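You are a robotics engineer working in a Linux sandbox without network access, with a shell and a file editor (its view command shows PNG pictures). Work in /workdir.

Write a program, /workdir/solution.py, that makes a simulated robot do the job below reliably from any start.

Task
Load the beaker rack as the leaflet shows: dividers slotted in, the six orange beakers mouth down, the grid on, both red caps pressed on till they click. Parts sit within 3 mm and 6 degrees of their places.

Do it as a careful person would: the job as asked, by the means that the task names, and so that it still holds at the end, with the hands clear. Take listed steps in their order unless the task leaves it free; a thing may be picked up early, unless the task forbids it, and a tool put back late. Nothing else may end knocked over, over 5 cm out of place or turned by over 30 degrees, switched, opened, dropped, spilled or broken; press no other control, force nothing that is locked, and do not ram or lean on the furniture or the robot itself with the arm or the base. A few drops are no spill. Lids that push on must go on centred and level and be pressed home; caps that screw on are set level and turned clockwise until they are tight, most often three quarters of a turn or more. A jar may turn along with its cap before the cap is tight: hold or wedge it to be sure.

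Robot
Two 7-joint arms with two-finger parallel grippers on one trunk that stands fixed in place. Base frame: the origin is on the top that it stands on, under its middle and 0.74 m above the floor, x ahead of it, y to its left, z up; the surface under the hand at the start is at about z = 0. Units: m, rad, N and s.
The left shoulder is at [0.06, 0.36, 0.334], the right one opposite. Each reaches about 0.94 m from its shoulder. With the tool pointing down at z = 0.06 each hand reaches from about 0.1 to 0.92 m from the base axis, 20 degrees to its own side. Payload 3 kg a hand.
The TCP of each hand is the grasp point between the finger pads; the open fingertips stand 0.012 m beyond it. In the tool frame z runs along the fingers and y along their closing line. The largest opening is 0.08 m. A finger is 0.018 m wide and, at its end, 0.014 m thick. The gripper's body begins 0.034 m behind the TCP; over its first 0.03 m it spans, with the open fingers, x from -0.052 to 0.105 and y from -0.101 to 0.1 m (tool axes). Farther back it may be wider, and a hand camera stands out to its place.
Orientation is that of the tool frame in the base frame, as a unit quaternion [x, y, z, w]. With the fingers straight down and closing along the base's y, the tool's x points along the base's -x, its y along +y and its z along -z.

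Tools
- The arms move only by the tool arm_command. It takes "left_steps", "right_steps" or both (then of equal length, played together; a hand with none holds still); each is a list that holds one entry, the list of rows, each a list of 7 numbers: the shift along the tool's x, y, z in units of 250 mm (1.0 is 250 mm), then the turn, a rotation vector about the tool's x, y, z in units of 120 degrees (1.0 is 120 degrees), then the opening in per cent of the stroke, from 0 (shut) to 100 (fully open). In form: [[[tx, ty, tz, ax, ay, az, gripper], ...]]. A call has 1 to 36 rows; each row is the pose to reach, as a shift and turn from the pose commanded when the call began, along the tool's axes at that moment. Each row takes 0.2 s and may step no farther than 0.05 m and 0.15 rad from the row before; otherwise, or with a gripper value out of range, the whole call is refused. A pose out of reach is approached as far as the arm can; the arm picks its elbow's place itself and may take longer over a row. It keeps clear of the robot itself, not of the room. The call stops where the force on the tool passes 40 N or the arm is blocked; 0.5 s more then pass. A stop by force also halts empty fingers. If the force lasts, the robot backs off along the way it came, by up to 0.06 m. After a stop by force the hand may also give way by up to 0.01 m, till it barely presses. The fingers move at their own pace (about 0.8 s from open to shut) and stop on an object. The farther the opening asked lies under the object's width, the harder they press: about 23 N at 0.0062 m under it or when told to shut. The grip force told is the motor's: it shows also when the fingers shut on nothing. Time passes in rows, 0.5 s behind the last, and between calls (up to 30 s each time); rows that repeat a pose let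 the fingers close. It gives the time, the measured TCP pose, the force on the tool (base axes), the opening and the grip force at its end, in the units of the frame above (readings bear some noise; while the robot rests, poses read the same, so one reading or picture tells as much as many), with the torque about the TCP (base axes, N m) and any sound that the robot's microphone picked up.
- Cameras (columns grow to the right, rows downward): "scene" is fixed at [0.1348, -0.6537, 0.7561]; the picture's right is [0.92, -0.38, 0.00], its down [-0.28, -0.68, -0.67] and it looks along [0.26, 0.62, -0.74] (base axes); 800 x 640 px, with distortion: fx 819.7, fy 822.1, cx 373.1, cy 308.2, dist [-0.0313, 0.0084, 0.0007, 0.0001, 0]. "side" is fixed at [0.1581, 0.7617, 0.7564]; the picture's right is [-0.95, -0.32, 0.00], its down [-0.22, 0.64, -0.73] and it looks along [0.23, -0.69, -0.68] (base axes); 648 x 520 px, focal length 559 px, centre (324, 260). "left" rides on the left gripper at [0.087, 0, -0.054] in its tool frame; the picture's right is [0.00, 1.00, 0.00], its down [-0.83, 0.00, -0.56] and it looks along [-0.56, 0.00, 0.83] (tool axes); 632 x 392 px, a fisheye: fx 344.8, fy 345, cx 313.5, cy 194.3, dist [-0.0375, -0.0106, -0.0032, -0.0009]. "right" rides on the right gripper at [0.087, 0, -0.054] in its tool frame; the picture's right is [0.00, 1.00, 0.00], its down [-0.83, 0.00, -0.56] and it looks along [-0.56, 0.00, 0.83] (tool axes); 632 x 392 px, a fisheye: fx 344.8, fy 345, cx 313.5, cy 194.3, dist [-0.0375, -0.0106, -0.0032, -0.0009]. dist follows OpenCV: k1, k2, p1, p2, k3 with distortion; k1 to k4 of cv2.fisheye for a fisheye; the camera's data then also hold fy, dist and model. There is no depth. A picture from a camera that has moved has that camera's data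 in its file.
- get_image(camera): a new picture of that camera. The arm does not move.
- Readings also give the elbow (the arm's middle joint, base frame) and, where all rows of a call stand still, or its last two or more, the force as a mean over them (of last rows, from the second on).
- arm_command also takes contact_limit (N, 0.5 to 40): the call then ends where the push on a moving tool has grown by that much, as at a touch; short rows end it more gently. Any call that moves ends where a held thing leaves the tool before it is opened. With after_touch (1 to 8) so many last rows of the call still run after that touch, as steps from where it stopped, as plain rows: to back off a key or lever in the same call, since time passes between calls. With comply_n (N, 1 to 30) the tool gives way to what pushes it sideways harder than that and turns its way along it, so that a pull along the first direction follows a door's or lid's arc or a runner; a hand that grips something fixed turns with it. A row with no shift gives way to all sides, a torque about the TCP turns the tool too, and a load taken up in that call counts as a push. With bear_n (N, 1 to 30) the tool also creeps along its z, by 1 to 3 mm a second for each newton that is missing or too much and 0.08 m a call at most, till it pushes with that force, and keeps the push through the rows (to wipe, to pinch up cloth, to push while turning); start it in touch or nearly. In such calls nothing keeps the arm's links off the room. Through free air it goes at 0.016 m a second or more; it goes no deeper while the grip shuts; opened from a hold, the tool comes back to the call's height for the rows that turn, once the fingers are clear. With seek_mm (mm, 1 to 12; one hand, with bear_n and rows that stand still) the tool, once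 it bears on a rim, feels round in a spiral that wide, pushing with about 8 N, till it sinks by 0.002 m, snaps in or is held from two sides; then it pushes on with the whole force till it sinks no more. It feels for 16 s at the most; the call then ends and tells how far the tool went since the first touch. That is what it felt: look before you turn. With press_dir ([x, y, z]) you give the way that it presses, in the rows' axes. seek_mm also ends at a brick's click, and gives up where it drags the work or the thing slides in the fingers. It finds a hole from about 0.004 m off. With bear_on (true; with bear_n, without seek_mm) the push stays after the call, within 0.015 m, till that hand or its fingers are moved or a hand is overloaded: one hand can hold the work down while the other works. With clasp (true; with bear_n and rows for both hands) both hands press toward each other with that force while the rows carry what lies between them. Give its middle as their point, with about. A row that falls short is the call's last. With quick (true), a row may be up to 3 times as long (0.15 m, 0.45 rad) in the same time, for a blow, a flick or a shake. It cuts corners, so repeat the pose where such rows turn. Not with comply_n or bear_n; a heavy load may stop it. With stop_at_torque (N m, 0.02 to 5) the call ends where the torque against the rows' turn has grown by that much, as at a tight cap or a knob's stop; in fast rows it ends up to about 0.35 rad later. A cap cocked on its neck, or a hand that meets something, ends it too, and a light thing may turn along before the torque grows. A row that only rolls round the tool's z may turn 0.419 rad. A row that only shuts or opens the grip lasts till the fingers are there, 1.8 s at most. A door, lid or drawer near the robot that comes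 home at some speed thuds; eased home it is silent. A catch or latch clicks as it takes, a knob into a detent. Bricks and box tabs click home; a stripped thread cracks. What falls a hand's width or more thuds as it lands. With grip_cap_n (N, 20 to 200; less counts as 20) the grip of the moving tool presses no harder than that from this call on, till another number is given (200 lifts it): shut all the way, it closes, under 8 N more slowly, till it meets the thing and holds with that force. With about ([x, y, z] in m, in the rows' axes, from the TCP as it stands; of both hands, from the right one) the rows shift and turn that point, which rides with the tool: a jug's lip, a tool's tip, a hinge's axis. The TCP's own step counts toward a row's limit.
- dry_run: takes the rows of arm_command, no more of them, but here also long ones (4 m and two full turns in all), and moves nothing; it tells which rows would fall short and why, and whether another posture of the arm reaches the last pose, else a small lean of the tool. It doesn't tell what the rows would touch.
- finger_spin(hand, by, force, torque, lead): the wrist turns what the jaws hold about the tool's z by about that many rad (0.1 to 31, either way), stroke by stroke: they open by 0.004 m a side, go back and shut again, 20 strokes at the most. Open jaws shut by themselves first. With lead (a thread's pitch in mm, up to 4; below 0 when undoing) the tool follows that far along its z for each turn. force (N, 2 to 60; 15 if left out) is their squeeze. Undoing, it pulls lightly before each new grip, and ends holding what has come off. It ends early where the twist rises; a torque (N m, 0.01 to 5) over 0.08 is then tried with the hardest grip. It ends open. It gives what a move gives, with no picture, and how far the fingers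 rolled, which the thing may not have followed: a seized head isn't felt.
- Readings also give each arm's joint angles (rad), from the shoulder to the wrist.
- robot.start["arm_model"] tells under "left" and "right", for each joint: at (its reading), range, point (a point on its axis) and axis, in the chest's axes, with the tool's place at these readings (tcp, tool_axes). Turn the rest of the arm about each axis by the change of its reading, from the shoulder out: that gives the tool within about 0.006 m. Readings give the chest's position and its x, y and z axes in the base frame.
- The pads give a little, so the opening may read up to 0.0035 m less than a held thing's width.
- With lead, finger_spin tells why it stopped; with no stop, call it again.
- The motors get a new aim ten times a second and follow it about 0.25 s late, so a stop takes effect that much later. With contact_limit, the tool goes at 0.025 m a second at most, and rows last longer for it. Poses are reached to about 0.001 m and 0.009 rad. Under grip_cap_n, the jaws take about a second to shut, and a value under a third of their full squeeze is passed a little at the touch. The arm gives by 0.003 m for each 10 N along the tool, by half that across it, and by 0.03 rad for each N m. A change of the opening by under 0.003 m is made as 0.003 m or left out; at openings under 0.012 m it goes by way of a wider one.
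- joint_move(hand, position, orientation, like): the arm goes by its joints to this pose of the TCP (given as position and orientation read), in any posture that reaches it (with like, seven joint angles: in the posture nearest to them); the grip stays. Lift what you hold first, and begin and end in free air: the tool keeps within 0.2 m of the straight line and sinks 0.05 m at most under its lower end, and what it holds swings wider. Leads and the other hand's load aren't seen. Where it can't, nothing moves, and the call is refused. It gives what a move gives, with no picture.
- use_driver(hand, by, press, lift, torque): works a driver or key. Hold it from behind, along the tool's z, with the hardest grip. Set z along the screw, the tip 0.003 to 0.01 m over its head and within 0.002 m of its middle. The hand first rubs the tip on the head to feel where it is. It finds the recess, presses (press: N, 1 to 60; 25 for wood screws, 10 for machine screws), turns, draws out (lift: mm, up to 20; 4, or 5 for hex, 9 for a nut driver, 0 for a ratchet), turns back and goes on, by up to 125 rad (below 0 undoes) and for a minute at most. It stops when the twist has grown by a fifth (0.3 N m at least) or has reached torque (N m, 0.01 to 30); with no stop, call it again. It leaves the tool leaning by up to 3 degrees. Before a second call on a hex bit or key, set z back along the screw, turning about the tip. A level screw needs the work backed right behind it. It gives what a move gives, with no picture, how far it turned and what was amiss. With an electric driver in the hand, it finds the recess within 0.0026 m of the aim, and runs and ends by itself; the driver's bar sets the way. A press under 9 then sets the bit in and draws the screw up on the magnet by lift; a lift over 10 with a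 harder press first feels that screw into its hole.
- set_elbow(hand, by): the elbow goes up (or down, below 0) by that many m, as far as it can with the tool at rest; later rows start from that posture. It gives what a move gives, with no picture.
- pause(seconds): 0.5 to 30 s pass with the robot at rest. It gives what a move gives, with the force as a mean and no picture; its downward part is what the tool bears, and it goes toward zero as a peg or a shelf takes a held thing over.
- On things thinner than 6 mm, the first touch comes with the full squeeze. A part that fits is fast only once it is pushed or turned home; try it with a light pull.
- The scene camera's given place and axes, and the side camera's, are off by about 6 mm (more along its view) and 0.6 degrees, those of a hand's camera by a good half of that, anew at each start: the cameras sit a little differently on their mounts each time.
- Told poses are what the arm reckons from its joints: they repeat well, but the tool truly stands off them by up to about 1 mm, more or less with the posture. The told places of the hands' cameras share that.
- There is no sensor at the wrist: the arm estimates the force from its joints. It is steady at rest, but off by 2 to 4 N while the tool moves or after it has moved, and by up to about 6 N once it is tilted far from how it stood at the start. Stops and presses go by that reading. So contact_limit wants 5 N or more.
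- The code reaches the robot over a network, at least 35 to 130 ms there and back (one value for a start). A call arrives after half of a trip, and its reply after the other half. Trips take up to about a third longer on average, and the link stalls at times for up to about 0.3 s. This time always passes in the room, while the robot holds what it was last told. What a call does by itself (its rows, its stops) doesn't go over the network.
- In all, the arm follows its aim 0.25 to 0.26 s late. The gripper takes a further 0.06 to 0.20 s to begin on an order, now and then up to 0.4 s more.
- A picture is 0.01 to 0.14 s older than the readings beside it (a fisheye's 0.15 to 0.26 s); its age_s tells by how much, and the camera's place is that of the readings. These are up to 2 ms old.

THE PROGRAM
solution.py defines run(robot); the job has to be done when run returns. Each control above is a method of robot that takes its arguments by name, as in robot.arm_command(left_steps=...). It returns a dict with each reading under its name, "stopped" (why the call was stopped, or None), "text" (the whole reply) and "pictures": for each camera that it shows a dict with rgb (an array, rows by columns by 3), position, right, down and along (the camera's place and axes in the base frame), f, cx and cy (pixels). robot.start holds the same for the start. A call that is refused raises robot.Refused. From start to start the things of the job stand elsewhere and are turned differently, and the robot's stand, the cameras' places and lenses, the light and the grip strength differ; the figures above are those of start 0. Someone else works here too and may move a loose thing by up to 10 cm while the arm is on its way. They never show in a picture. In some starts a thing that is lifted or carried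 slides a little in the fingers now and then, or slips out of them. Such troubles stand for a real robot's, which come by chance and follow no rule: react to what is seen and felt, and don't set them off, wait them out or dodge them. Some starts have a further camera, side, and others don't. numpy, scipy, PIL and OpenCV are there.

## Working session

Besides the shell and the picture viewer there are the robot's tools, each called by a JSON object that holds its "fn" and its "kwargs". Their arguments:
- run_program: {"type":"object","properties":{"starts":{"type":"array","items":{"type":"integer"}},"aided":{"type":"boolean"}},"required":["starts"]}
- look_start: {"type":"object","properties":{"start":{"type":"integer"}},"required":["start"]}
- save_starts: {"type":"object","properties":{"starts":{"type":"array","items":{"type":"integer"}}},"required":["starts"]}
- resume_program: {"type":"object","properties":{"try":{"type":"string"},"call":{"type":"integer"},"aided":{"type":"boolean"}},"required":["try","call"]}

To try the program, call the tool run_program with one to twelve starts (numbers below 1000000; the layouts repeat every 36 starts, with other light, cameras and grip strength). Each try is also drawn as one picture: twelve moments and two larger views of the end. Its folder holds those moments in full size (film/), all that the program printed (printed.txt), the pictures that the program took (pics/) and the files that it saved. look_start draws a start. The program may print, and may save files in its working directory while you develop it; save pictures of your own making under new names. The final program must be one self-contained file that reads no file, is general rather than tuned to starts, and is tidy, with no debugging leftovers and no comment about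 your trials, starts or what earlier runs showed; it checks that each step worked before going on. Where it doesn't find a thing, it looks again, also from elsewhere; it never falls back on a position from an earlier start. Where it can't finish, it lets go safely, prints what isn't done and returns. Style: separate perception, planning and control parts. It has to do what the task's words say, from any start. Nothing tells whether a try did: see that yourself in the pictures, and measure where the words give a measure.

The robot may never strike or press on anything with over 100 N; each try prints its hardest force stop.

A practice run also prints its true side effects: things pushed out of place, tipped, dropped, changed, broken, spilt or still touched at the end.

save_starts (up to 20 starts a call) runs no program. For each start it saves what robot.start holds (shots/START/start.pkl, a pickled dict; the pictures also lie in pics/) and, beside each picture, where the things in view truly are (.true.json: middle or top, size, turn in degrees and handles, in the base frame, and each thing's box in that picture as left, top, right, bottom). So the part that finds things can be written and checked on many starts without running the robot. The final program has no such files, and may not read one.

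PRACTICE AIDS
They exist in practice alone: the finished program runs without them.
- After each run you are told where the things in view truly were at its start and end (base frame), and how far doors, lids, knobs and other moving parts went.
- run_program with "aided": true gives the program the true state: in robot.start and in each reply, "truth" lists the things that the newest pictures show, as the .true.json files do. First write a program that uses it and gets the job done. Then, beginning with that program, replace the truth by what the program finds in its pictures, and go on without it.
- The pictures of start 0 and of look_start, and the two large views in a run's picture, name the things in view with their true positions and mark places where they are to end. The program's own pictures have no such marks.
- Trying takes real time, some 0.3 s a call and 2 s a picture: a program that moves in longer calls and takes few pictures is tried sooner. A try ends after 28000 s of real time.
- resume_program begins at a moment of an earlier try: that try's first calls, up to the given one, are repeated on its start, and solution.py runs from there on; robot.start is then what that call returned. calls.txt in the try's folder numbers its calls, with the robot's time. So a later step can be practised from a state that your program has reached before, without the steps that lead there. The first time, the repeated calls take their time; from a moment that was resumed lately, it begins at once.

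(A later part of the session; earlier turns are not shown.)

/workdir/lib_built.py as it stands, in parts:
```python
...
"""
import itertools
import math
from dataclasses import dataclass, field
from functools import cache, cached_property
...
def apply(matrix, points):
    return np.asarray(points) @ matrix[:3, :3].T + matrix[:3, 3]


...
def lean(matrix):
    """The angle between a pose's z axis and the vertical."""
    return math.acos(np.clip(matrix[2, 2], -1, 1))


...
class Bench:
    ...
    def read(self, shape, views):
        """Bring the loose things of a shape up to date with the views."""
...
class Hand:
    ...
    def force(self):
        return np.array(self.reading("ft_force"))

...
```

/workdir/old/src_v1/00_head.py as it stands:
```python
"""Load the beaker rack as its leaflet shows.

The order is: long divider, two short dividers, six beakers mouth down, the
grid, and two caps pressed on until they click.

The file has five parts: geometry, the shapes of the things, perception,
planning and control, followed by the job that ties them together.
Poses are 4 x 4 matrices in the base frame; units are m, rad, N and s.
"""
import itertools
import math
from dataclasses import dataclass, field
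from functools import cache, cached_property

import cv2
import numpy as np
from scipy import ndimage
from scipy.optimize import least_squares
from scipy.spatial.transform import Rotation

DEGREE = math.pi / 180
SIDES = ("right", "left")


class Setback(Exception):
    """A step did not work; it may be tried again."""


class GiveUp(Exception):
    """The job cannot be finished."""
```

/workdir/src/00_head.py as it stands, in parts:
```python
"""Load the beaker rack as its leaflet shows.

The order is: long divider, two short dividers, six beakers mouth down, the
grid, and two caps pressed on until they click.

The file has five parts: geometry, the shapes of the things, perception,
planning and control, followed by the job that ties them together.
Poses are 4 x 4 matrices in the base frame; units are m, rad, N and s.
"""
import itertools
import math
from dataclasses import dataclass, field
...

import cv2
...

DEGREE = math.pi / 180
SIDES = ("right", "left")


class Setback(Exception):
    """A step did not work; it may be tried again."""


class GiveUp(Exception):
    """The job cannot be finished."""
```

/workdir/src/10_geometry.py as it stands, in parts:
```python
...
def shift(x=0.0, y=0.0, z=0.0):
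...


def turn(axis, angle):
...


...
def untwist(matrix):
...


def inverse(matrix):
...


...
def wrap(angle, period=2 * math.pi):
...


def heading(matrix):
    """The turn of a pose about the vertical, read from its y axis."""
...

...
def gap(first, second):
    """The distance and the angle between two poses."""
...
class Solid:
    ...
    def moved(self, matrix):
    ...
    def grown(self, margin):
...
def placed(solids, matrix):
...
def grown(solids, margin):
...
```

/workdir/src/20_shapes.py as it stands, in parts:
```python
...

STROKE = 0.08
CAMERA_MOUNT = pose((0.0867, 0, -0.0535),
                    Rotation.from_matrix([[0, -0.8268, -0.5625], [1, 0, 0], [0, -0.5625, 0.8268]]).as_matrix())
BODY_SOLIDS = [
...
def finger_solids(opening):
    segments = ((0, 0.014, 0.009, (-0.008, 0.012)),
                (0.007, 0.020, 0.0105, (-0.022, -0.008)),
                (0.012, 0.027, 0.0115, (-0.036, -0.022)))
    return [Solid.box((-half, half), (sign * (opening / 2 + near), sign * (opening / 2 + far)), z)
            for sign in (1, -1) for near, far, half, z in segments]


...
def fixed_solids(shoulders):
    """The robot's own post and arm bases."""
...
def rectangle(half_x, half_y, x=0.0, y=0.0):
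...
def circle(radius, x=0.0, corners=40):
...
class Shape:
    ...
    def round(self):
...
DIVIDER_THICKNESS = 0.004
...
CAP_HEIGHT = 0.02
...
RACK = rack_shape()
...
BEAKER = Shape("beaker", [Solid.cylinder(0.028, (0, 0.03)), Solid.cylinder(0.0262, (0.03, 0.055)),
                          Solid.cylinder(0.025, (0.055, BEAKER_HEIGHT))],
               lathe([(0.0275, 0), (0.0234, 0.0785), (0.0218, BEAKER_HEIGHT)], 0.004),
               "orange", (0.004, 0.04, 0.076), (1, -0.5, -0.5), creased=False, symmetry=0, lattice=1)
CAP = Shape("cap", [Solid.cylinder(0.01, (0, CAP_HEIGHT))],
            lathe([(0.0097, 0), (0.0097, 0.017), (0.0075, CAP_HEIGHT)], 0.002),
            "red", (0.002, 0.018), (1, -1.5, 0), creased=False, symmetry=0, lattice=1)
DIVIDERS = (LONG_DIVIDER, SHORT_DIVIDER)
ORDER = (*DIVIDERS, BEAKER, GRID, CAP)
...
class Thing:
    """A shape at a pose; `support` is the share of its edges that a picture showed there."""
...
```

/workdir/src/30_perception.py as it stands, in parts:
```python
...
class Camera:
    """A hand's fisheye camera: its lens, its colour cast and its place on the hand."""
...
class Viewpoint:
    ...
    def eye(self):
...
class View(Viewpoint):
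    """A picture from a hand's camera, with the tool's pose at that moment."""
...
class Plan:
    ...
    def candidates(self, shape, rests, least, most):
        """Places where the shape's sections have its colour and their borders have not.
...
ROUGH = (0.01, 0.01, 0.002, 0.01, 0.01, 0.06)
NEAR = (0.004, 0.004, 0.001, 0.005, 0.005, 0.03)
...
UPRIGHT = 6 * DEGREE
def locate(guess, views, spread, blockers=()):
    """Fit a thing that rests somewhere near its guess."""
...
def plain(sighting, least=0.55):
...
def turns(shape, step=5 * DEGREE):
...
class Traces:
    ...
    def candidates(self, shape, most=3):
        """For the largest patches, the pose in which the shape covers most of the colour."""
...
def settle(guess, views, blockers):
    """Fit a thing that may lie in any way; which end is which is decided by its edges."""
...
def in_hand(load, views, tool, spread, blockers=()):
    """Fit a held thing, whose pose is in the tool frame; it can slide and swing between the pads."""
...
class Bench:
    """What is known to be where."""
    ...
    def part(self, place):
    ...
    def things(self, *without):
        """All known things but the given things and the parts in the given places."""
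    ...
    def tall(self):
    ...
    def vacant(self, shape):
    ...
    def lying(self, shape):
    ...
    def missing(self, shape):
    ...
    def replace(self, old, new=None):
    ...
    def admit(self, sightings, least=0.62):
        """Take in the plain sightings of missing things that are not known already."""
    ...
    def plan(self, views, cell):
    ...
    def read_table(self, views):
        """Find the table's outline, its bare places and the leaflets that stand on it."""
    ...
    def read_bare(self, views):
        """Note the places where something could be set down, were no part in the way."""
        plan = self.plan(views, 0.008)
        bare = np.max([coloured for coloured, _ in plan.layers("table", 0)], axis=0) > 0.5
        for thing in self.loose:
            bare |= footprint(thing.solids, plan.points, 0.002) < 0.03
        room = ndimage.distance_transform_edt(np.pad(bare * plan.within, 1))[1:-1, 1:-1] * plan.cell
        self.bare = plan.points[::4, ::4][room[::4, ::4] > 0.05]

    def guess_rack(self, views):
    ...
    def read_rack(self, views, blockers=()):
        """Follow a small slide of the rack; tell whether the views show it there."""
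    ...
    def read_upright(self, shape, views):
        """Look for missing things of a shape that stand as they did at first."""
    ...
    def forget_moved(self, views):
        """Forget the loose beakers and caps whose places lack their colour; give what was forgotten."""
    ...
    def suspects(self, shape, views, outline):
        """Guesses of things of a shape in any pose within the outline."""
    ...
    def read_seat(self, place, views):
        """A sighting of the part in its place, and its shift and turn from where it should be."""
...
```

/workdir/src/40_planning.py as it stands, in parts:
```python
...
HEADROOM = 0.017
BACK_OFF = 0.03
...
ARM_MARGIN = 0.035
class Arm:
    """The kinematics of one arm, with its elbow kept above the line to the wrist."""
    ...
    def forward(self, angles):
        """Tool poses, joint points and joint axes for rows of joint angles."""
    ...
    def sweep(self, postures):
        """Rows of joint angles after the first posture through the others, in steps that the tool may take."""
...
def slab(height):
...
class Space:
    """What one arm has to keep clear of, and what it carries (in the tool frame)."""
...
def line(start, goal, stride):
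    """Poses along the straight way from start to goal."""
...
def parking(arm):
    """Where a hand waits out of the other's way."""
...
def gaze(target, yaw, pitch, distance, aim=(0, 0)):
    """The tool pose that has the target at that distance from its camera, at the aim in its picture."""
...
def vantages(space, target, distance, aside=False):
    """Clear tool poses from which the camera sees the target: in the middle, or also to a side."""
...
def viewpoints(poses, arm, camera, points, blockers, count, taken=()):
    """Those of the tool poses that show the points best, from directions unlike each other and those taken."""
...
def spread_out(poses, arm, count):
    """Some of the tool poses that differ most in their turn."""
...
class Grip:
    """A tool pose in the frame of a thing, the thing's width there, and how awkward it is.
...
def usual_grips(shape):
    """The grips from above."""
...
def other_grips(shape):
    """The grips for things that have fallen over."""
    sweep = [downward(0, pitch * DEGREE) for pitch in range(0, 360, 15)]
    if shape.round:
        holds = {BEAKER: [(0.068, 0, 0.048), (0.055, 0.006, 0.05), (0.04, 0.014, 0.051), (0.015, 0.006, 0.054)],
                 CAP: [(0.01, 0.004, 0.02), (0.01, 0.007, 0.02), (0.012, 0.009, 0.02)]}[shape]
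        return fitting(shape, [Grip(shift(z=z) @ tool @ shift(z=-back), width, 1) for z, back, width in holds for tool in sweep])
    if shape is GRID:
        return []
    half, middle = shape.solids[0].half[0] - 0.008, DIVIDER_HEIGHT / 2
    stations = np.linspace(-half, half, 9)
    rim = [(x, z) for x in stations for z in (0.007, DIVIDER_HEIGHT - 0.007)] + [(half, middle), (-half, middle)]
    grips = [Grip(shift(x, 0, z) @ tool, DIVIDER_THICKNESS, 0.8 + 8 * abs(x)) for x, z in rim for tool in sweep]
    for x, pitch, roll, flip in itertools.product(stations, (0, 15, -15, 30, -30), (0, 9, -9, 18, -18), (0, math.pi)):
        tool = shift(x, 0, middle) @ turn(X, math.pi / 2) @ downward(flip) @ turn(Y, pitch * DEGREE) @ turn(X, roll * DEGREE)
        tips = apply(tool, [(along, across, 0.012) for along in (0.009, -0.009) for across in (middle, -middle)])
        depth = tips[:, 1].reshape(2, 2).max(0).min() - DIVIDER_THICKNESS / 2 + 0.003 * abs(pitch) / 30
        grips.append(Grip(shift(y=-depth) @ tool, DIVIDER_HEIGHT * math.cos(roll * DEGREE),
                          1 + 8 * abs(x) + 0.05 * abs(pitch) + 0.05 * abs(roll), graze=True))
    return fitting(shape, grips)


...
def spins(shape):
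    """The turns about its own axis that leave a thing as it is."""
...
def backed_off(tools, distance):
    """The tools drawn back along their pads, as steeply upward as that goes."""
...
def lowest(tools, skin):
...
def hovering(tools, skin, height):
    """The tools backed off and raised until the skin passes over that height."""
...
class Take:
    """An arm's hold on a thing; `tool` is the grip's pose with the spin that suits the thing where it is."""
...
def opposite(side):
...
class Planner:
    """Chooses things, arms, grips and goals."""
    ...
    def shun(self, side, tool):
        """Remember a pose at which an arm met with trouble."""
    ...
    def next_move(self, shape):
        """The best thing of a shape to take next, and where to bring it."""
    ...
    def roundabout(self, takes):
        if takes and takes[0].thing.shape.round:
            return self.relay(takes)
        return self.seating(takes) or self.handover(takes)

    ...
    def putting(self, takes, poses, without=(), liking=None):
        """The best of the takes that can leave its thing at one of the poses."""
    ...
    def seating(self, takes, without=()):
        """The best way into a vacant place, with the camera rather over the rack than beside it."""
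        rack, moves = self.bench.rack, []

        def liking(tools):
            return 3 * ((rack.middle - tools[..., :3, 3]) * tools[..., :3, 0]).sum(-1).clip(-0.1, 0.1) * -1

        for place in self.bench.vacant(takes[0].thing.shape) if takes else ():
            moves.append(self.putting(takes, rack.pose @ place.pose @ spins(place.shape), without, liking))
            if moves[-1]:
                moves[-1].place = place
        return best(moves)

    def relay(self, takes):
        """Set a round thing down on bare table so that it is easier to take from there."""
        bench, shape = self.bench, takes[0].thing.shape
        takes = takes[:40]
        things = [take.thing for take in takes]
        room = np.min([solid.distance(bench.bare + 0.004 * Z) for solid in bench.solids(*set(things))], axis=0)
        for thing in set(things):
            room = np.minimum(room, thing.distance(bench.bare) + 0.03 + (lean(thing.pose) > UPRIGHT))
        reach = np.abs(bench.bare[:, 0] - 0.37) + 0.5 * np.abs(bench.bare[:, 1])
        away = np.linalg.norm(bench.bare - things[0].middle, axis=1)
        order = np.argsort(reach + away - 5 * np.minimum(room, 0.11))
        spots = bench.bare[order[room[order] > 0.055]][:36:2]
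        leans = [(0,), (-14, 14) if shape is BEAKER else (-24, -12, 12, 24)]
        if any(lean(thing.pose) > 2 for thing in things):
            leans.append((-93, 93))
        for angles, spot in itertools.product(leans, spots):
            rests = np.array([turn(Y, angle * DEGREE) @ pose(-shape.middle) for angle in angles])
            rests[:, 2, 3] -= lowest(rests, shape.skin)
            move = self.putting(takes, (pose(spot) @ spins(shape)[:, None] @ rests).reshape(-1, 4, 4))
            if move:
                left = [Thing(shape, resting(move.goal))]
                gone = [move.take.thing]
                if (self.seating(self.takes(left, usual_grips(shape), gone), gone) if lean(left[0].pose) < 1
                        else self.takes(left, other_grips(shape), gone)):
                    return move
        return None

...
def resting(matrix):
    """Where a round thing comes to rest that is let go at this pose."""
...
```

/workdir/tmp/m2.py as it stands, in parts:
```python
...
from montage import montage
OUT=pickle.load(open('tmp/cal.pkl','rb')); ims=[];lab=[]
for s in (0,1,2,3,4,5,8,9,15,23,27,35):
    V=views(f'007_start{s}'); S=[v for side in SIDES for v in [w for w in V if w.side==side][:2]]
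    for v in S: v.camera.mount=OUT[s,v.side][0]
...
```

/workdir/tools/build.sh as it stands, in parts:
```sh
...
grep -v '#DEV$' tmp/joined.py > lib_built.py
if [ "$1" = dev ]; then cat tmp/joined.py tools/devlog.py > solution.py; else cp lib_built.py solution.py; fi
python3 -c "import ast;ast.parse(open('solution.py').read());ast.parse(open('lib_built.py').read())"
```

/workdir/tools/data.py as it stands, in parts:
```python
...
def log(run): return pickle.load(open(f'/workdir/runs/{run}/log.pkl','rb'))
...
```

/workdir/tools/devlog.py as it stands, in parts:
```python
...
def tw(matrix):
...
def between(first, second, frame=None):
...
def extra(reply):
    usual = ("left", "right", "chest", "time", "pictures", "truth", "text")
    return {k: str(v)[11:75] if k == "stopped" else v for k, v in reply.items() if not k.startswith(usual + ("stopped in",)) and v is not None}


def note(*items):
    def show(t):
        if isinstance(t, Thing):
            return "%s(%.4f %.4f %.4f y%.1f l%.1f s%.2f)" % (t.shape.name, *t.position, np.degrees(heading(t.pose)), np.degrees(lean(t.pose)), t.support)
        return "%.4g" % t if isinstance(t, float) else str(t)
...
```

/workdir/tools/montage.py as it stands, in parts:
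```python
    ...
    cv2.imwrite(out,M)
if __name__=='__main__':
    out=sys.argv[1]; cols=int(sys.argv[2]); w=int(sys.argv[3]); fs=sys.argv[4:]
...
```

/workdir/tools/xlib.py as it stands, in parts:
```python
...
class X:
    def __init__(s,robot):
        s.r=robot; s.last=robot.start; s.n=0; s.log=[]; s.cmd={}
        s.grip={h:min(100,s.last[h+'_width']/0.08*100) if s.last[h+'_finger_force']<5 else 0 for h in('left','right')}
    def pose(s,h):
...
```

```bash
cd /workdir && python3 - <<'E'
p='src/40_planning.py'; s=open(p).read()
s=s.replace(''' - DIVIDER_THICKNESS / 2 + 0.003 * abs(pitch) / 30''',''' - DIVIDER_THICKNESS / 2''')
s=s.replace('''with the camera rather over the rack than beside it.''','''with the camera rather facing the rack's middle.''')
s=s.replace('''3 * ((rack.middle - tools[..., :3, 3]) * tools[..., :3, 0]).sum(-1).clip(-0.1, 0.1) * -1''','''3 * ((tools[..., :3, 3] - rack.middle) * tools[..., :3, 0]).sum(-1).clip(-0.1, 0.1)''')
open(p,'w').write(s)
E
cat > src/50_control.py <<'E'
# =============================================================================
# Control
# =============================================================================

ROWS_PER_CALL = 36
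ROW_SHIFT = 0.25
ROW_TURN = 120 * DEGREE
TOUCH = 8


class Link:
    """The robot's tools, with the newest readings kept."""

    def __init__(self, robot):
        self.robot = robot
        self.readings = robot.start

    def call(self, tool, **arguments):
        try:
            reply = getattr(self.robot, tool)(**arguments)
        except self.robot.Refused as refusal:
            raise Setback(f"{tool} was refused: {refusal}") from refusal
        if "left_position" in reply:
            self.readings = reply
        return reply


@dataclass(eq=False)
class Load(Thing):
    """A held thing, with its pose in the tool frame."""

    width: float = 0.0
    source: np.ndarray = None   # the pose of the tool when it was taken
    first: Sighting = None      # how the hand's own camera saw it then
    usual: bool = True          # whether it was taken upright and from above
    refusals: int = 0           # how often it would not go into its place


class Hand:
    """One arm with its gripper and camera."""

    def __init__(self, link, side):
        self.link, self.side = link, side
        self.arm = Arm(link.readings, side)
        self.camera = Camera(link.readings["pictures"][side])
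        self.asked = STROKE
        self.load = None
        self.clicked = False

    def reading(self, name):
        return self.link.readings[f"{self.side}_{name}"]

    @property
    def pose(self):
        return pose(self.reading("position"), Rotation.from_quat(self.reading("orientation")).as_matrix())

    @property
    def width(self):
        return self.reading("width")

    @property
    def angles(self):
        return np.array(self.reading("joint angles"))

    def check(self, reply, goal):
        """Raise a setback if the load is gone, or the arm ended astray; tell whether a force stopped it."""
        self.clicked |= any(sound in str(reply.get("heard")) for sound in ("snap", "click"))
        if self.load and ("left the tool" in str(reply["stopped"]) or self.width < 0.5 * self.load.width):
            load, self.load = self.load, None
            raise Loss(Thing(load.shape, self.pose @ load.pose))
        distance, angle = gap(goal, self.pose)
        if not reply["stopped"] and (distance > 0.012 or angle > 0.08):
            raise Setback(f"the {self.side} arm fell short of its aim")
        return bool(reply["stopped"])

    def follow(self, poses, **options):
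        """Go through the poses; tell whether the arm was stopped on the way."""
        poses = list(poses)
        while poses:
            rows, local = [], inverse(self.pose)
            while poses and len(rows) < ROWS_PER_CALL:
                step = untwist(local @ poses[0])
                if np.linalg.norm(step[3:]) > 2.9:
                    break
                rows.append([*step[:3] / ROW_SHIFT, *step[3:] / ROW_TURN, 100 * self.asked / STROKE])
                goal = poses.pop(0)
            steps = {f"{self.side}_steps": [np.array(rows).tolist()]}
            if self.check(self.link.call("arm_command", **steps, **options), goal):
                return True
        return False

    def move(self, poses):
        """Go through the poses in free air, and come to rest."""
        if self.follow([*poses, poses[-1], poses[-1]]):
            raise Setback(f"the {self.side} arm met something")

    def slide(self, goal, stride=0.025):
        self.move(line(self.pose, goal, stride))

    def swing(self, angles):
        """Go by the joints to a posture."""
        goal = self.arm.forward(np.array([angles]))[0][0]
        orientation = Rotation.from_matrix(goal[:3, :3]).as_quat()
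        reply = self.link.call("joint_move", hand=self.side, position=goal[:3, 3].tolist(),
                               orientation=orientation.tolist(), like=angles.tolist())
        if self.check(reply, goal):
            raise Setback(f"the {self.side} arm met something")

    def feel(self, goal, limit=TOUCH, stride=0.01):
        """Go slowly toward the goal; tell whether something was touched on the way."""
        return self.follow([*line(self.pose, goal, stride), goal, goal], contact_limit=limit)

    def grip(self, opening):
        self.asked = opening
        self.follow([self.pose] * 3)

    def release(self, opening):
        self.load = None
        self.grip(opening)

    def snap(self):
        """A picture from the hand's camera, with the camera's pose as the tool's readings give it."""
        picture = self.link.call("get_image", camera=self.side)["pictures"][self.side]
        axes = np.array([picture["right"], picture["down"], picture["along"]]).T
        turned = Rotation.from_matrix(axes @ CAMERA_MOUNT[:3, :3].T).as_matrix()
        return View(self.camera, picture["rgb"], pose(self.reading("position"), turned), self.width)

    def held(self):
        """The load where it now is."""
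        return Thing(self.load.shape, self.pose @ self.load.pose)

    def solids(self, margin):
        return self.arm.solids(self.angles, self.width, margin) + (self.held().solids if self.load else [])


class Pilot:
    """Moves the hands about over the bench, clear of its things and of each other."""

    def __init__(self, hands, bench):
        self.hands, self.bench = hands, bench

    def other(self, hand):
        return self.hands[opposite(hand.side)]

    def airspace(self, hand):
        other = self.other(hand)
        obstacles = [slab(self.bench.height()), *self.bench.tall(), *other.solids(ARM_MARGIN * self.parked(other))]
        return Space(hand.arm, obstacles, max(hand.width, hand.asked), hand.load.solids if hand.load else [])

    def travel(self, hand, goal):
        """An empty hand goes by its joints, a loaded one gently by rows."""
        route = self.airspace(hand).route(hand.angles, goal)
        if route is None:
            raise Setback(f"the {hand.side} hand has no clear way")
        if hand.load:
            hand.move([*hand.arm.forward(hand.arm.sweep([hand.angles, *route]))[0]])
        for angles in route[-1:] if hand.load else route:
            if np.abs(angles - hand.angles).max() > (0.5 if hand.load else 0.02):
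                hand.swing(angles)

    @staticmethod
    def parked(hand):
        return gap(hand.pose, parking(hand.arm))[0] < 0.02

    def park(self, hand):
        if not self.parked(hand):
            self.withdraw(hand)
            self.travel(hand, parking(hand.arm))

    def above(self, hand, tool, load=None):
        """The pose from which the hand comes down to this pose of its tool."""
        load = load or hand.load
        return hovering(tool, Space(hand.arm, [], STROKE, load.solids if load else []).skin, self.bench.height())

    def withdraw(self, hand):
        """Rise from among the things."""
        skin, height = self.airspace(hand).skin, self.bench.height()
        if lowest(hand.pose, skin) < height + HEADROOM - 0.005:
            start, top = hand.pose, hovering(hand.pose, skin, height)
            middle = backed_off(start, BACK_OFF)
            hand.move(line(start, middle, 0.008) + line(middle, top, 0.02))

    def look_from(self, hand, tool):
        self.travel(hand, tool)
        hand.move([hand.pose])
        return hand.snap()

    def look_at(self, hand, points, blockers, distance, count, taken=(), aside=False):
        """Views of the points from several directions."""
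        options = vantages(self.airspace(hand), points.mean(0), distance, aside)
        if not len(options):
            return []
        blockers = blockers + self.other(hand).solids(0)
        return [self.look_from(hand, tool)
                for tool in viewpoints(options, hand.arm, hand.camera, points, blockers, count, taken)]

    def onlooker(self, target, distance):
        """The hand that has the most places to look at the target from, with the other one parked."""
        around = [slab(self.bench.height()), *self.bench.tall()]
        hand = max(self.hands.values(),
                   key=lambda hand: len(vantages(Space(hand.arm, around), target, distance)) * (1.5 - self.parked(hand) / 2))
        self.park(self.other(hand))
        self.withdraw(hand)
        hand.asked = STROKE
        hand.move([hand.pose])
        return hand
E
python3 - <<'E'
p='/workdir/src/00_head.py'; s=open(p).read()
s=s.replace('''class GiveUp(Exception):''','''class Loss(Setback):
    """A thing is not where it was thought to be."""

    def __init__(self, thing):
        super().__init__(f"the {thing.shape.name} is lost")
        self.thing = thing


class GiveUp(Exception):''')
open(p,'w').write(s)
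E
cat > src/60_job.py <<'E'
# =============================================================================
# The job
# =============================================================================

SETBACKS_PER_KIND = 14
FAR, CLOSE = 0.32, 0.22
SEARCH_HEIGHT = 0.19
TOUR = [(x, y, 0) for x in (0.2, 0.45) for y in (-0.3, 0, 0.3)]
SLIDING = (0.003, 0.0005, 0.006, 0.005, 0.05, 0.01)
ASKEW = (0.008, 0.002, 0.01, 0.06, 0.12, 0.04)
SEAT_SHIFT, SEAT_RISE, SEAT_TURN = 0.002, 0.003, 3.5 * DEGREE


class Job:
    """The steps of the job, each with its check."""

    def __init__(self, robot):
        link = Link(robot)
        self.hands = {side: Hand(link, side) for side in SIDES}
        arms = {side: hand.arm for side, hand in self.hands.items()}
        self.bench = Bench(fixed_solids([arm.shoulder for arm in arms.values()]))
        self.pilot = Pilot(self.hands, self.bench)
        self.planner = Planner(arms, self.bench)
        self.lost = {}          # for each shape, where one of its things was last known
        self.attempt = None     # the arm and the pose of its tool in the step under way

    def run(self):
        self.persist(self.survey, 2)
        for shape in ORDER:
            self.persist(lambda: self.load(shape), SETBACKS_PER_KIND)
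        self.persist(self.finish, 3)

    def persist(self, step, patience):
        """Do the step, and begin it again after setbacks."""
        for _ in range(patience + 1):
            try:
                return step()
            except Loss as loss:
                self.lose(loss.thing)
                reason = loss
            except Setback as setback:
                if self.attempt:
                    self.planner.shun(*self.attempt)
                reason = setback
            note("SETBACK", reason, *[h.pose[:3, 3] * 1000 for h in self.hands.values() if not self.pilot.parked(h)])  #DEV
            self.attempt = None
        raise GiveUp(reason)

    def lose(self, thing):
        self.bench.replace(thing)
        self.lost[thing.shape] = thing.middle * (1, 1, 0)

    def load(self, shape):
        """Bring all things of a shape into their places."""
        while self.bench.vacant(shape):
            self.regain()
            holder = next((hand for hand in self.hands.values() if hand.load), None)
            if holder:
                self.deliver(holder)
            elif self.bench.missing(shape) > 0:
                self.search(shape)
            else:
                self.fetch(shape)
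            self.attempt = None

    def regain(self):
        """Bring both hands into free air, wherever the last step left them."""
        for hand in self.hands.values():
            if not hand.load and hand.asked < hand.width:
                hand.grip(min(STROKE, hand.width + 0.008))
            self.pilot.withdraw(hand)

    def finish(self):
        self.regain()
        for hand in self.hands.values():
            self.pilot.park(hand)

    def let_go(self):
        """Bring what is held back to where it was taken, and clear the bench."""
        for hand in self.hands.values():
            if hand.load:
                self.pilot.withdraw(hand)
                self.pilot.travel(hand, self.pilot.above(hand, hand.load.source))
                hand.feel(hand.load.source)
                hand.release(min(STROKE, hand.width + 0.01))
        self.finish()

    # ---- finding things ---------------------------------------------------------

    def survey(self):
        """Find the table, the rack and the parts, and calibrate both cameras on the rack."""
        bench, pilot, views = self.bench, self.pilot, []
        for hand in self.hands.values():
            hand.slide(shift(z=max(0, 0.36 - hand.pose[2, 3])) @ hand.pose)
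        for hand in self.hands.values():
            pilot.park(pilot.other(hand))
            y = 0.2 * np.sign(hand.arm.shoulder[1])
            views += [pilot.look_from(hand, gaze((x, y, 0), 0, 30 * DEGREE, 0.45)) for x in (0.46, 0.27)]
        bench.read_table(views)
        bench.unknown_height = 0
        bench.rack = bench.guess_rack(views)
        if bench.rack is None:
            raise Setback("the rack is not in sight")
        for hand in reversed(self.hands.values()):
            self.calibrate(hand)
        bench.read_table(views)
        for shape in ORDER:
            bench.read_upright(shape, views)
        bench.read_bare(views)
        note("survey", *bench.things(), len(bench.bare), len(bench.leaflets))  #DEV

    def calibrate(self, hand):
        bench, pilot = self.bench, self.pilot
        pilot.park(pilot.other(hand))
        options = vantages(pilot.airspace(hand), bench.rack.pose[:3, 3] + 0.02 * Z, 0.24)
        views = []
        for count in (6, 4, 4) if len(options) else ():
            chosen = spread_out(options, hand.arm, count)
            options = options[[not (option == chosen).all((1, 2)).any() for option in options]]
            views += [pilot.look_from(hand, tool) for tool in chosen]
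            rack = calibrate(hand.camera, views, bench.rack)
            if rack:
                bench.rack = rack
                note("cal", hand.side, bench.rack, between(CAMERA_MOUNT, hand.camera.mount), len(views))  #DEV
                return
        raise Setback(f"the {hand.side} camera cannot be calibrated on the rack")

    def review(self, views):
        """Keep up with beakers and caps that have been moved."""
        for thing in self.bench.forget_moved(views):
            note("moved", thing)  #DEV
            self.lose(thing)
        for shape in (BEAKER, CAP):
            if shape in self.lost and not any(hand.load for hand in self.hands.values()):
                self.bench.read_upright(shape, views)

    def search(self, shape):
        """Look for missing things: first where one was last known, then all over the table."""
        bench, pilot = self.bench, self.pilot
        first = self.lost.get(shape, bench.rack.middle)
        others = sorted([bench.rack.middle, *np.array(TOUR)], key=lambda spot: np.linalg.norm(spot - first))
        for spot in [first, *others]:
            spot = np.clip(spot, (0.15, -0.4, 0.03), (0.5, 0.45, 0.03))
            bench.unknown_height = SEARCH_HEIGHT
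            hand = pilot.onlooker(spot, FAR)
            points = spot + np.c_[circle(0.09), np.zeros(40)]
            views = pilot.look_at(hand, points, bench.solids(), FAR, 4)
            bench.unknown_height = 0
            if not views:
                continue
            bench.read_rack(views)
            self.review(views)
            bench.read_upright(shape, views)
            if bench.missing(shape) > 0:
                self.pursue(shape, views, np.clip(rectangle(0.25, 0.25, *spot[:2]), bench.table.min(0), bench.table.max(0)))
            note("search", spot, *bench.lying(shape))  #DEV
            if bench.missing(shape) <= 0:
                return
        raise GiveUp(f"a {shape.name} is nowhere to be seen")

    def pursue(self, shape, views, outline):
        """Go close to whatever may be a missing thing, and take it in if it is one."""
        bench, pilot = self.bench, self.pilot
        for guess in bench.suspects(shape, views, outline):
            rough = settle(guess, views, bench.solids())
            note("suspect", guess, rough, rough.count)  #DEV
            if bench.missing(shape) > 0 and (guess.support > 0.5 or plain(rough, 0.4)):
                guess = rough if plain(rough) else guess
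                bench.unknown_height = guess.skin[:, 2].max()
                close = pilot.look_at(pilot.onlooker(guess.middle, CLOSE), guess.skin, bench.solids(), CLOSE, 3)
                bench.unknown_height = 0
                seen = settle(guess, close + views * (not shape.round), bench.solids())
                note("  close", seen, seen.count)  #DEV
                bench.admit([seen])

    def find_rack(self, hand):
        """Find the rack anew after it has been moved."""
        bench = self.bench
        views = self.pilot.look_at(hand, bench.rack.skin, bench.tall(), FAR, 3)
        before = bench.rack
        for guess in [before, *bench.plan(views, 0.005).candidates(RACK, turns(RACK), 0.1, 2)]:
            yaw = wrap(heading(guess.pose) - heading(before.pose), math.pi)
            guess = Thing(RACK, pose(guess.pose[:3, 3] * (1, 1, 0)) @ turn(Z, heading(before.pose) + yaw) @ shift(z=0.002))
            bench.rack = guess
            bench.rack = locate(guess, views, (0.025, 0.025, 0.003, 0.03, 0.03, 0.15), bench.solids(guess))
            if plain(bench.rack, 0.6):
                return
        bench.rack = before
        raise Setback("the rack is not where it was")

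    # ---- taking things ----------------------------------------------------------

    def fetch(self, shape):
        bench, pilot = self.bench, self.pilot
        move = self.planner.next_move(shape)
        if move is None:
            raise GiveUp(f"no hand can take the {shape.name} where it lies")
        thing, grip, hand = move.take.thing, move.take.grip, self.hands[move.take.side]
        load = Load(shape, inverse(grip.tool), width=grip.width, usual=grip in usual_grips(shape))
        self.attempt = hand.side, thing.pose @ move.take.tool
        top = pilot.above(hand, thing.pose @ move.take.tool, load)
        pilot.park(pilot.other(hand))
        hand.grip(STROKE)
        views = pilot.look_at(hand, thing.skin, bench.solids(thing), CLOSE, 1, [top])
        views.append(pilot.look_from(hand, top))
        seen = locate(thing, views, ROUGH, bench.solids(thing))
        note("pick", hand.side, seen, "moved", between(thing.pose, seen.pose), "grip", tw(grip.tool), round(move.mark, 2), "place" if move.place else "partner" if move.partner else "relay")  #DEV
        if not plain(seen):
            raise Loss(thing)
        bench.replace(thing, seen)
        known = list(bench.loose)
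        self.review(views)
        if bench.loose != known:
            return

        tool = seen.pose @ move.take.tool
        hand.grip(grip.taking)
        for goal in (backed_off(tool, BACK_OFF), backed_off(tool, -0.0015 * grip.graze)):
            if hand.feel(goal) and not (grip.graze and gap(hand.pose, tool)[0] < 0.003):
                self.confirm(hand, seen)
                raise Setback(f"the fingers met something on their way to the {shape.name}")
            self.confirm(hand, seen)
        hand.grip(0)
        note("gripped", hand.width, hand.reading("finger_force"))  #DEV
        if not -0.0045 < hand.width - grip.width < 0.003 or hand.width < grip.width / 2:
            self.planner.shun(*self.attempt)
            raise Loss(seen)
        load.source = hand.pose
        hand.load = load
        bench.replace(seen)
        if shape not in DIVIDERS:
            load.first = in_hand(load, [hand.snap()], hand.pose, SLIDING)
        pilot.withdraw(hand)

    def confirm(self, hand, thing):
        """Make sure that the thing has stayed where it is being reached for."""
        seen = locate(thing, [hand.snap()], NEAR, self.bench.solids(thing))
        note("  confirm", seen.count, round(seen.support, 2), between(thing.pose, seen.pose))  #DEV
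        if seen.count >= 20 and seen.support < 0.45:
            raise Loss(thing)

    # ---- leaving things ---------------------------------------------------------

    def deliver(self, hand):
        planner, load = self.planner, hand.load
        grip = Grip(inverse(load.pose), load.width)
        takes = [Take(hand.side, hand.held(), grip)]
        direct = load.usual and load.refusals < 3
        move = (planner.seating(takes) if direct else None) or planner.roundabout(takes)
        if move is None:
            self.put_back(hand)
            return
        self.attempt = hand.side, move.goal @ grip.tool
        if move.place:
            self.seat(hand, move)
        elif move.partner:
            self.hand_over(hand, move)
        else:
            self.set_down(hand, move.goal @ grip.tool, Thing(load.shape, resting(move.goal)))

    def put_back(self, hand):
        source, load = hand.load.source, hand.load
        self.attempt = hand.side, source
        self.set_down(hand, source, Thing(load.shape, source @ load.pose))
        raise Setback(f"the {load.shape.name} can be brought nowhere as it is held")

    def set_down(self, hand, tool, left):
        """Leave the load at this pose of the tool, where it is expected to come to rest as `left`."""
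        pilot, width = self.pilot, hand.load.width
        pilot.park(pilot.other(hand))
        pilot.travel(hand, pilot.above(hand, tool))
        note("set down", hand.side, left, tw(tool))  #DEV
        if hand.feel(backed_off(tool, BACK_OFF)) or hand.feel(tool, stride=0.004) and gap(hand.pose, tool)[0] > 0.012:
            raise Setback(f"the {left.shape.name} met something on its way down")
        hand.release(min(STROKE, width + 0.018))
        self.bench.loose.append(left)
        pilot.withdraw(hand)

    def measure(self, hand, with_rack):
        """Let the other hand's camera tell how the load sits in the fingers, and where the rack is."""
        bench, pilot, helper = self.bench, self.pilot, self.pilot.other(hand)
        helper.grip(STROKE)
        views = pilot.look_at(helper, hand.held().skin, bench.tall(), CLOSE, 3, aside=True)
        blockers = hand.arm.solids(hand.angles, hand.width, 0.001)
        seen = in_hand(hand.load, views, hand.pose, ASKEW, blockers + bench.solids())
        note("measured", len(views), seen.count, round(seen.support, 2), between(hand.load.pose, seen.pose, np.eye(4)))  #DEV
        if plain(seen):
            hand.load.pose = seen.pose
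            hand.load.first = None
        return plain(seen) and (not with_rack or bench.read_rack(views, hand.solids(0.003)))

    def hand_over(self, hand, move):
        pilot, taker, grip, shape = self.pilot, self.pilot.other(hand), move.partner, hand.load.shape
        pilot.park(taker)
        pilot.travel(hand, move.goal @ inverse(hand.load.pose))
        note("handover", hand.side, tw(move.goal), tw(grip.tool))  #DEV
        if not self.measure(hand, False):
            raise Setback(f"the held {shape.name} cannot be made out")
        hand.slide(move.goal @ inverse(hand.load.pose))
        tool = hand.held().pose @ grip.tool
        taker.grip(grip.taking)
        pilot.travel(taker, tool @ shift(z=-0.06))
        touched = taker.feel(tool)
        if not touched:
            taker.grip(0)
        if touched or not grip.width / 2 < taker.width < grip.width + 0.003:
            taker.grip(grip.taking)
            taker.slide(tool @ shift(z=-0.06))
            raise Setback(f"the other hand missed the {shape.name}")
        source = hand.load.source @ hand.load.pose @ grip.tool
        hand.release(min(STROKE, hand.width + 0.016))
        taker.load = Load(shape, inverse(grip.tool), width=grip.width, source=source)
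        hand.slide(hand.pose @ shift(z=-0.05), 0.01)
        pilot.park(hand)

    def seat(self, hand, move):
        """Put the load into its place in the rack."""
        bench, pilot, load, place = self.bench, self.pilot, hand.load, move.place
        seat = inverse(bench.rack.pose) @ move.goal
        mouth = place.mouth - place.pose[2, 3]

        def tool(height):
            return bench.rack.pose @ shift(z=height) @ seat @ inverse(load.pose)

        pilot.park(pilot.other(hand))
        pilot.travel(hand, pilot.above(hand, tool(0)))
        measured = (load.refusals or not load.usual) and self.measure(hand, True)
        pilot.park(pilot.other(hand))
        views = []
        if not measured and not self.sight(hand, views):
            self.find_rack(hand)
            return
        if hand.feel(tool(mouth + 0.01)):
            load.refusals += 1
            raise Setback(f"the {load.shape.name} met something over the rack")
        if not measured:
            self.sight(hand, views)
        for _ in range(2):
            hand.slide(tool(mouth + 0.006))
        hand.clicked = False
        touched = hand.feel(tool(0.001 if place.shape is BEAKER else -0.002), stride=0.003)
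        height = (inverse(bench.rack.pose @ seat) @ hand.held().pose)[2, 3]
        note("inserted", hand.side, touched, between(tool(0), hand.pose, bench.rack.pose @ pose((inverse(bench.rack.pose) @ tool(0))[:3, 3])), hand.reading("ft_force"))  #DEV
        if height > 0.009:
            load.refusals += 1
            raise Setback(f"the {load.shape.name} does not go in")
        for force in (20, 30, 38) if place.shape is CAP else ():
            if not hand.clicked:
                hand.feel(tool(-0.015), force, 0.001)
        hand.release(Grip(None, load.width).leaving)
        bench.seated[place] = seat
        self.attempt = None
        pilot.withdraw(hand)
        self.inspect(hand, place)

    def sight(self, hand, views):
        """Bring the rack and the load's seat in the fingers up to date from the hand's own camera."""
        load, view = hand.load, hand.snap()
        views.append(view)
        if load.first and plain(load.first, 0.7):
            now = in_hand(load.first, [view], view.tool, SLIDING)
            note("  load", now.count, round(now.support, 2), between(load.first.pose, now.pose, pose(load.pose[:3, 3])))  #DEV
            if plain(now, 0.7):
                load.pose, load.first = now.pose @ inverse(load.first.pose) @ load.pose, now
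        view.hand += placed(grown(load.solids, 0.002), view.tool)
        return self.bench.read_rack(views)

    def inspect(self, hand, place):
        """Check the newest part, and those of its kind before it, against their places."""
        bench, pilot = self.bench, self.pilot
        hand.grip(STROKE)
        views = [hand.snap()]
        views += pilot.look_at(hand, bench.part(place).skin, bench.solids(place), CLOSE, 2, [hand.pose])
        if not bench.read_rack(views):
            self.find_rack(hand)
        for other in [other for other in bench.seated if other.shape is place.shape]:
            seen, error = bench.read_seat(other, views)
            note("  placed" if other is place else "    other", seen.count, round(seen.support, 2), error * np.repeat([1e3, 57.3], 3))  #DEV
E
```

```text
(no output)
```

```bash
cd /workdir && python3 - <<'E'
p='src/60_job.py'; s=open(p).read()
a=s.index('    def inspect(self')
s=s[:a]+'''    def press(self, hand, place):
        """Press a cap home with the shut fingertips."""
        hand.grip(0)
        top = apply(self.bench.part(place).pose, CAP_HEIGHT * Z)
        tool = pose(top, hand.pose[:3, :3]) @ shift(z=-FINGERTIP)
        if not hand.feel(shift(z=0.012) @ tool):
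            self.click(hand, shift(z=-0.012) @ tool)
        self.pilot.withdraw(hand)

    @staticmethod
    def click(hand, goal):
        """Push toward the goal, harder each time, until something clicks."""
        for force in (20, 30, 38):
            if not hand.clicked:
                hand.feel(goal, force, 0.001)

    def inspect(self, hand, newest):
        """Check the newest part, and those of its kind before it; what sits badly is loose again."""
        bench, clicked = self.bench, hand.clicked
        hand.grip(STROKE)
        views = [hand.snap()]
        views += self.pilot.look_at(hand, bench.part(newest).skin, bench.solids(newest), CLOSE, 2, [hand.pose])
        if not bench.read_rack(views):
            self.find_rack(hand)
        for place in [place for place in bench.seated if place.shape is newest.shape]:
            seen, error = bench.read_seat(place, views)
            note("  placed" if place is newest else "    other", seen.count, round(seen.support, 2), error * np.repeat([1e3, 57.3], 3))  #DEV
            allowed = 1 if place is newest else 1.35
            if place.shape is CAP and (clicked or place is not newest):
                continue
            if not plain(seen) and place is newest:
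                del bench.seated[place]
                raise Loss(seen)
            if place.shape is CAP:
                self.unclicked += 1
            elif plain(seen) and max(np.hypot(*error[:2]) / SEAT_SHIFT, abs(error[2]) / SEAT_RISE) > allowed:
                del bench.seated[place]
                bench.loose.append(seen)
                raise Setback(f"a {place.shape.name} does not sit in its place")
            elif plain(seen):
                bench.seated[place] = inverse(bench.rack.pose) @ seen.pose

    def undone(self):
        """What is left to do, in words."""
        left = [f"{len(self.bench.vacant(shape))} x {shape.name} not in place" for shape in ORDER if self.bench.vacant(shape)]
        return left + [f"{self.unclicked} x cap on its pin without a click"] * (self.unclicked > 0)


def run(robot):
    job = Job(robot)
    try:
        job.run()
    except GiveUp as reason:
        print(f"Stopped: {reason}.")
        with contextlib.suppress(GiveUp):
            job.persist(job.let_go, 2)
    print("Not done: " + "; ".join(job.undone()) if job.undone() else "The rack is loaded.")
'''
s=s.replace('''        for force in (20, 30, 38) if place.shape is CAP else ():
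            if not hand.clicked:
                hand.feel(tool(-0.015), force, 0.001)
        hand.release(Grip(None, load.width).leaving)
        bench.seated[place] = seat
        self.attempt = None
        pilot.withdraw(hand)
''','''        if place.shape is CAP:
            self.click(hand, tool(-0.015))
        hand.release(load.grip.leaving)
        bench.seated[place] = place.pose
        self.attempt = None
        pilot.withdraw(hand)
        if place.shape is CAP and not hand.clicked:
            self.press(hand, place)
''')
s=s.replace('''        grip = Grip(inverse(load.pose), load.width)
''','''        grip = load.grip
''')
s=s.replace('''        self.attempt = None     # the arm''','''        self.unclicked = 0
        self.attempt = None     # the arm''')
s=s.replace("SEAT_SHIFT, SEAT_RISE, SEAT_TURN = 0.002, 0.003, 3.5 * DEGREE","SEAT_SHIFT, SEAT_RISE = 0.002, 0.003")
open(p,'w').write(s)
p='src/50_control.py'; s=open(p).read()
s=s.replace('''# how often it would not go into its place
''','''# how often it would not go into its place

    @property
    def grip(self):
        return Grip(inverse(self.pose), self.width)
''')
open(p,'w').write(s)
p='src/00_head.py'; s=open(p).read()
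s=s.replace('import itertools','import contextlib\nimport itertools'); open(p,'w').write(s)
p='src/20_shapes.py'; s=open(p).read()
s=s.replace('STROKE = 0.08\n','STROKE = 0.08\nFINGERTIP = 0.012\n').replace('(-0.008, 0.012)),','(-0.008, FINGERTIP)),'); open(p,'w').write(s)
p='src/40_planning.py'; s=open(p).read()
s=s.replace('''        for thing in set(things):
            room = np.minimum(room, thing.distance(bench.bare) + 0.03 + (lean(thing.pose) > UPRIGHT))
''','').replace('(along, across, 0.012)','(along, across, FINGERTIP)')
s=s.replace('''        for place in self.bench.vacant(takes[0].thing.shape) if takes else ():
            moves.append(self.putting(takes, rack.pose @ place.pose @ spins(place.shape), without, liking))
            if moves[-1]:
                moves[-1].place = place
''','''        staying = [thing for thing in bench.loose if thing not in [*without, *(take.thing for take in takes)]]
        for place in bench.vacant(takes[0].thing.shape) if takes else ():
            part = bench.part(place)
            if all(thing.distance(part.skin).min() > 0 for thing in staying):
                move = self.putting(takes, part.pose @ spins(place.shape), without, liking)
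                moves += [replace(move, place=place)] if move else []
''').replace("rack, moves = self.bench.rack, []","bench, moves = self.bench, []").replace("tools[..., :3, 3] - rack.middle","tools[..., :3, 3] - bench.rack.middle")
open(p,'w').write(s)
p='src/00_head.py'; s=open(p).read()
s=s.replace('dataclass, field','dataclass, field, replace'); open(p,'w').write(s)
p='tools/devlog.py'; s=open(p).read()
s=s.replace('*t.position,','*t.pose[:3, 3],')
s=s.replace('''{k: str(v)[11:75] if k == "stopped" else v for k, v in reply.items() if not k.startswith(usual + ("stopped in",)) and v is not None}''','''{k: str(v)[11:62] if k == "stopped" else v for k, v in reply.items() if not k.startswith(usual + ("stopped in",)) and v is not None}''')
s+='''

# ---- forced drops, to practise the recoveries ----------------------------------
DROPS = {}   # shape name -> chance per carry
#DROPS#
_follow = Hand.follow
_STATE = {"rng": None, "load": None, "rows": None, "count": {}}


def _dropping(self, poses, **options):
    poses = list(poses)
    if _STATE["rng"] is None:
        _STATE["rng"] = np.random.default_rng(int(1e4 * abs(sum(REC.start["left_position"]) + 7 * sum(REC.start["right_position"]))) + int(REC.start["pictures"]["left"]["rgb"].sum()))
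    rng = _STATE["rng"]
    if self.load is not None and self.load is not _STATE["load"] and self.asked == 0:
        name = self.load.shape.name
        _STATE["load"] = self.load
        fresh = self.load.usual and _STATE["count"].get(name, 0) < 1
        _STATE["rows"] = int(rng.integers(4, 26)) if fresh and rng.random() < DROPS.get(name, 0) else None
    if self.load is None or _STATE["rows"] is None or options:
        return _follow(self, poses, **options)
    k = _STATE["rows"]
    if k >= len(poses):
        _STATE["rows"] -= len(poses)
        return _follow(self, poses, **options)
    _STATE["rows"] = None
    load = self.load
    _STATE["count"][load.shape.name] = 1
    local, part = inverse(self.pose), poses[:min(k + 3, 34)]
    rows = [[*untwist(local @ p)[:3] / ROW_SHIFT, *untwist(local @ p)[3:] / ROW_TURN, 0 if i < len(part) - 3 else min(100, 100 * (self.width + 0.01) / STROKE)] for i, p in enumerate(part)]
    self.link.call("arm_command", **{f"{self.side}_steps": [np.array(rows).tolist()]})
    note("FORCED DROP", load.shape.name, self.pose[:3, 3] * 1000)
    self.load = None
    raise Loss(Thing(load.shape, self.pose @ load.pose))


Hand.follow = _dropping
'''
open(p,'w').write(s)
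p='tools/build.sh'; s=open(p).read()
s=s.replace('cat tmp/joined.py tools/devlog.py > solution.py','cat tmp/joined.py tools/devlog.py | sed "s/^#DROPS#/${DROPS:-}/" > solution.py')
open(p,'w').write(s)
p='tools/data.py'; s=open(p).read()
s=s.replace('*t.position','*t.pose[:3,3]'); open(p,'w').write(s)
E
tools/build.sh dev
cat > tmp/t7.py <<'E'
import sys,time; sys.path.insert(0,'tools')
from data import *
from lib_built import *
np.set_printoptions(precision=3,suppress=True)
OUT=pickle.load(open('tmp/cal.pkl','rb'))
def bench(s):
    V=views(f'007_start{s}'); S=[v for side in SIDES for v in [w for w in V if w.side==side][:2]]
    st=log(f'007_start{s}')[0][2]; arms={k:Arm(st,k) for k in SIDES}
    b=Bench(fixed_solids([a.shoulder for a in arms.values()]))
    for v in S: v.camera.mount=OUT[s,v.side][0]
    b.rack=Thing(RACK,OUT[s,'left'][1]); b.read_table(S); b.unknown_height=0
    for sh in ORDER: b.read_upright(sh,S)
    b.read_bare(S)
    return b,arms
if __name__=='__main__':
  for s in [int(a) for a in sys.argv[1:]]:
    t0=time.time(); b,arms=bench(s); t1=time.time()
    out=[]; P=Planner(arms,b)
    for shape in ORDER:
        while b.vacant(shape):
            t=P.next_move(shape) if b.lying(shape) else None
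            if t is None: out.append('NONE '+shape.name+str([x.middle for x in b.lying(shape)])); b.seated.update({p:p.pose for p in b.vacant(shape)}); b.loose=[x for x in b.loose if x.shape is not shape]; break
            g=t.take.grip.tool; out.append('%s%s%.0f/%.0f %.1f'%(t.take.side[0].upper(),shape.name[0],g[0,3]*1e3,np.degrees(np.arcsin(g[2,0])),t.mark))
            b.replace(t.take.thing)
            if t.place: b.seated[t.place]=t.place.pose
            else: out[-1]+=' RELAY%s'%t.goal[:2,3]; b.loose.append(Thing(shape,resting(t.goal)))
    print(s,len(b.bare),'|'.join(out),'%.0fs %.0fs'%(t1-t0,time.time()-t1))
E
(python3 tmp/t7.py 0 1 2 3 4 5 > tmp/o1 2>&1 & python3 tmp/t7.py 8 9 15 23 27 35 > tmp/o2 2>&1; wait); cat tmp/o1 tmp/o2
```

```text
Still running in the background as job /tmp/bash_jobs.1000/4c9fbe277ea1 (pid 3828).
```

```bash
cd /workdir && cat tmp/o1 tmp/o2; ps aux | grep t7 | head -3; which py-spy
```

```text
8 265 Rl0/12 6.1|Ls27/24 5.1|Rs-36/-12 5.0|Lb0/-24 6.4|Rb0/-0 5.8|Lb0/-0 5.7|Rb0/-0 5.7|Lb0/12 5.0|Rb12/60 8.4 RELAY[ 0.352 -0.222]|Lb0/-0 5.7|Lg0/-0 6.1|Rc0/-0 4.5|Rc-2/-15 6.4 RELAY[0.448 0.002]|Lc0/-0 3.9 10s 71s
9 278 Rl12/24 5.5|Ls-36/-12 5.2|Ls27/24 5.1|Lb0/-0 6.6|Rb0/-0 5.8|Lb0/-0 5.8|Rb0/-0 5.8|Lb0/24 5.4|Rb0/60 8.3 RELAY[ 0.352 -0.222]|Lb0/-0 5.7|Lg0/-0 6.2|Lc0/-0 4.9|Lc0/-0 4.5 10s 66s
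15 274 Rl0/12 6.1|Ls27/24 5.2|Ls27/24 5.1|Lb0/-12 6.5|Rb0/-0 5.8|Lb0/-0 5.8|Lb0/12 5.6|Lb0/-0 5.6|Lb-4/-45 8.1 RELAY[ 0.352 -0.23 ]|Lb0/-0 5.1|Lg0/-0 6.2|Lc0/-0 5.0|Lc0/12 3.5 8s 66s
23 288 Rl12/24 5.5|Ls-36/-12 5.2|Ls-36/-12 5.2|Lb0/-24 6.5|Rb0/-0 5.8|Rb0/36 5.7|Rb0/-0 5.7|Lb0/-0 5.5|Rb0/-24 3.8|Rg0/12 6.1|Lc0/-0 4.8|Lc0/-0 4.4 8s 61s
27 257 Rl0/12 6.1|Ls-36/-12 5.2|Ls27/24 5.1|Lb0/-12 6.4|Rb0/-0 5.8|Rb0/-0 5.8|Lb0/-0 5.7|Lb0/-0 5.3|Lb-4/-45 7.7 RELAY[ 0.352 -0.222]|Lb0/-0 5.5|Lg0/-0 6.2|Lc0/-0 4.2|Lc4/30 3.3 RELAY[0.352 0.386]|Lc0/12 2.8 9s 59s
35 264 Rl0/12 6.1|Ls-36/-12 5.2|Ls27/24 5.1|Lb0/-0 6.5|Rb0/-0 5.8|Rb0/-0 5.8|Lb0/-0 5.7|Lb0/12 5.2|Rb4/45 7.8 RELAY[ 0.352 -0.222]|Lb0/12 4.8|Lg0/-0 6.1|Lc0/-0 4.4|Lc0/36 4.2 8s 60s
agent     3977  0.0  0.0   4320  2640 ?        S    13:19   0:00 grep t7which: no py-spy in (/usr/local/sbin:/usr/local/bin:/usr/sbin:/usr/bin:/sbin:/bin)
```

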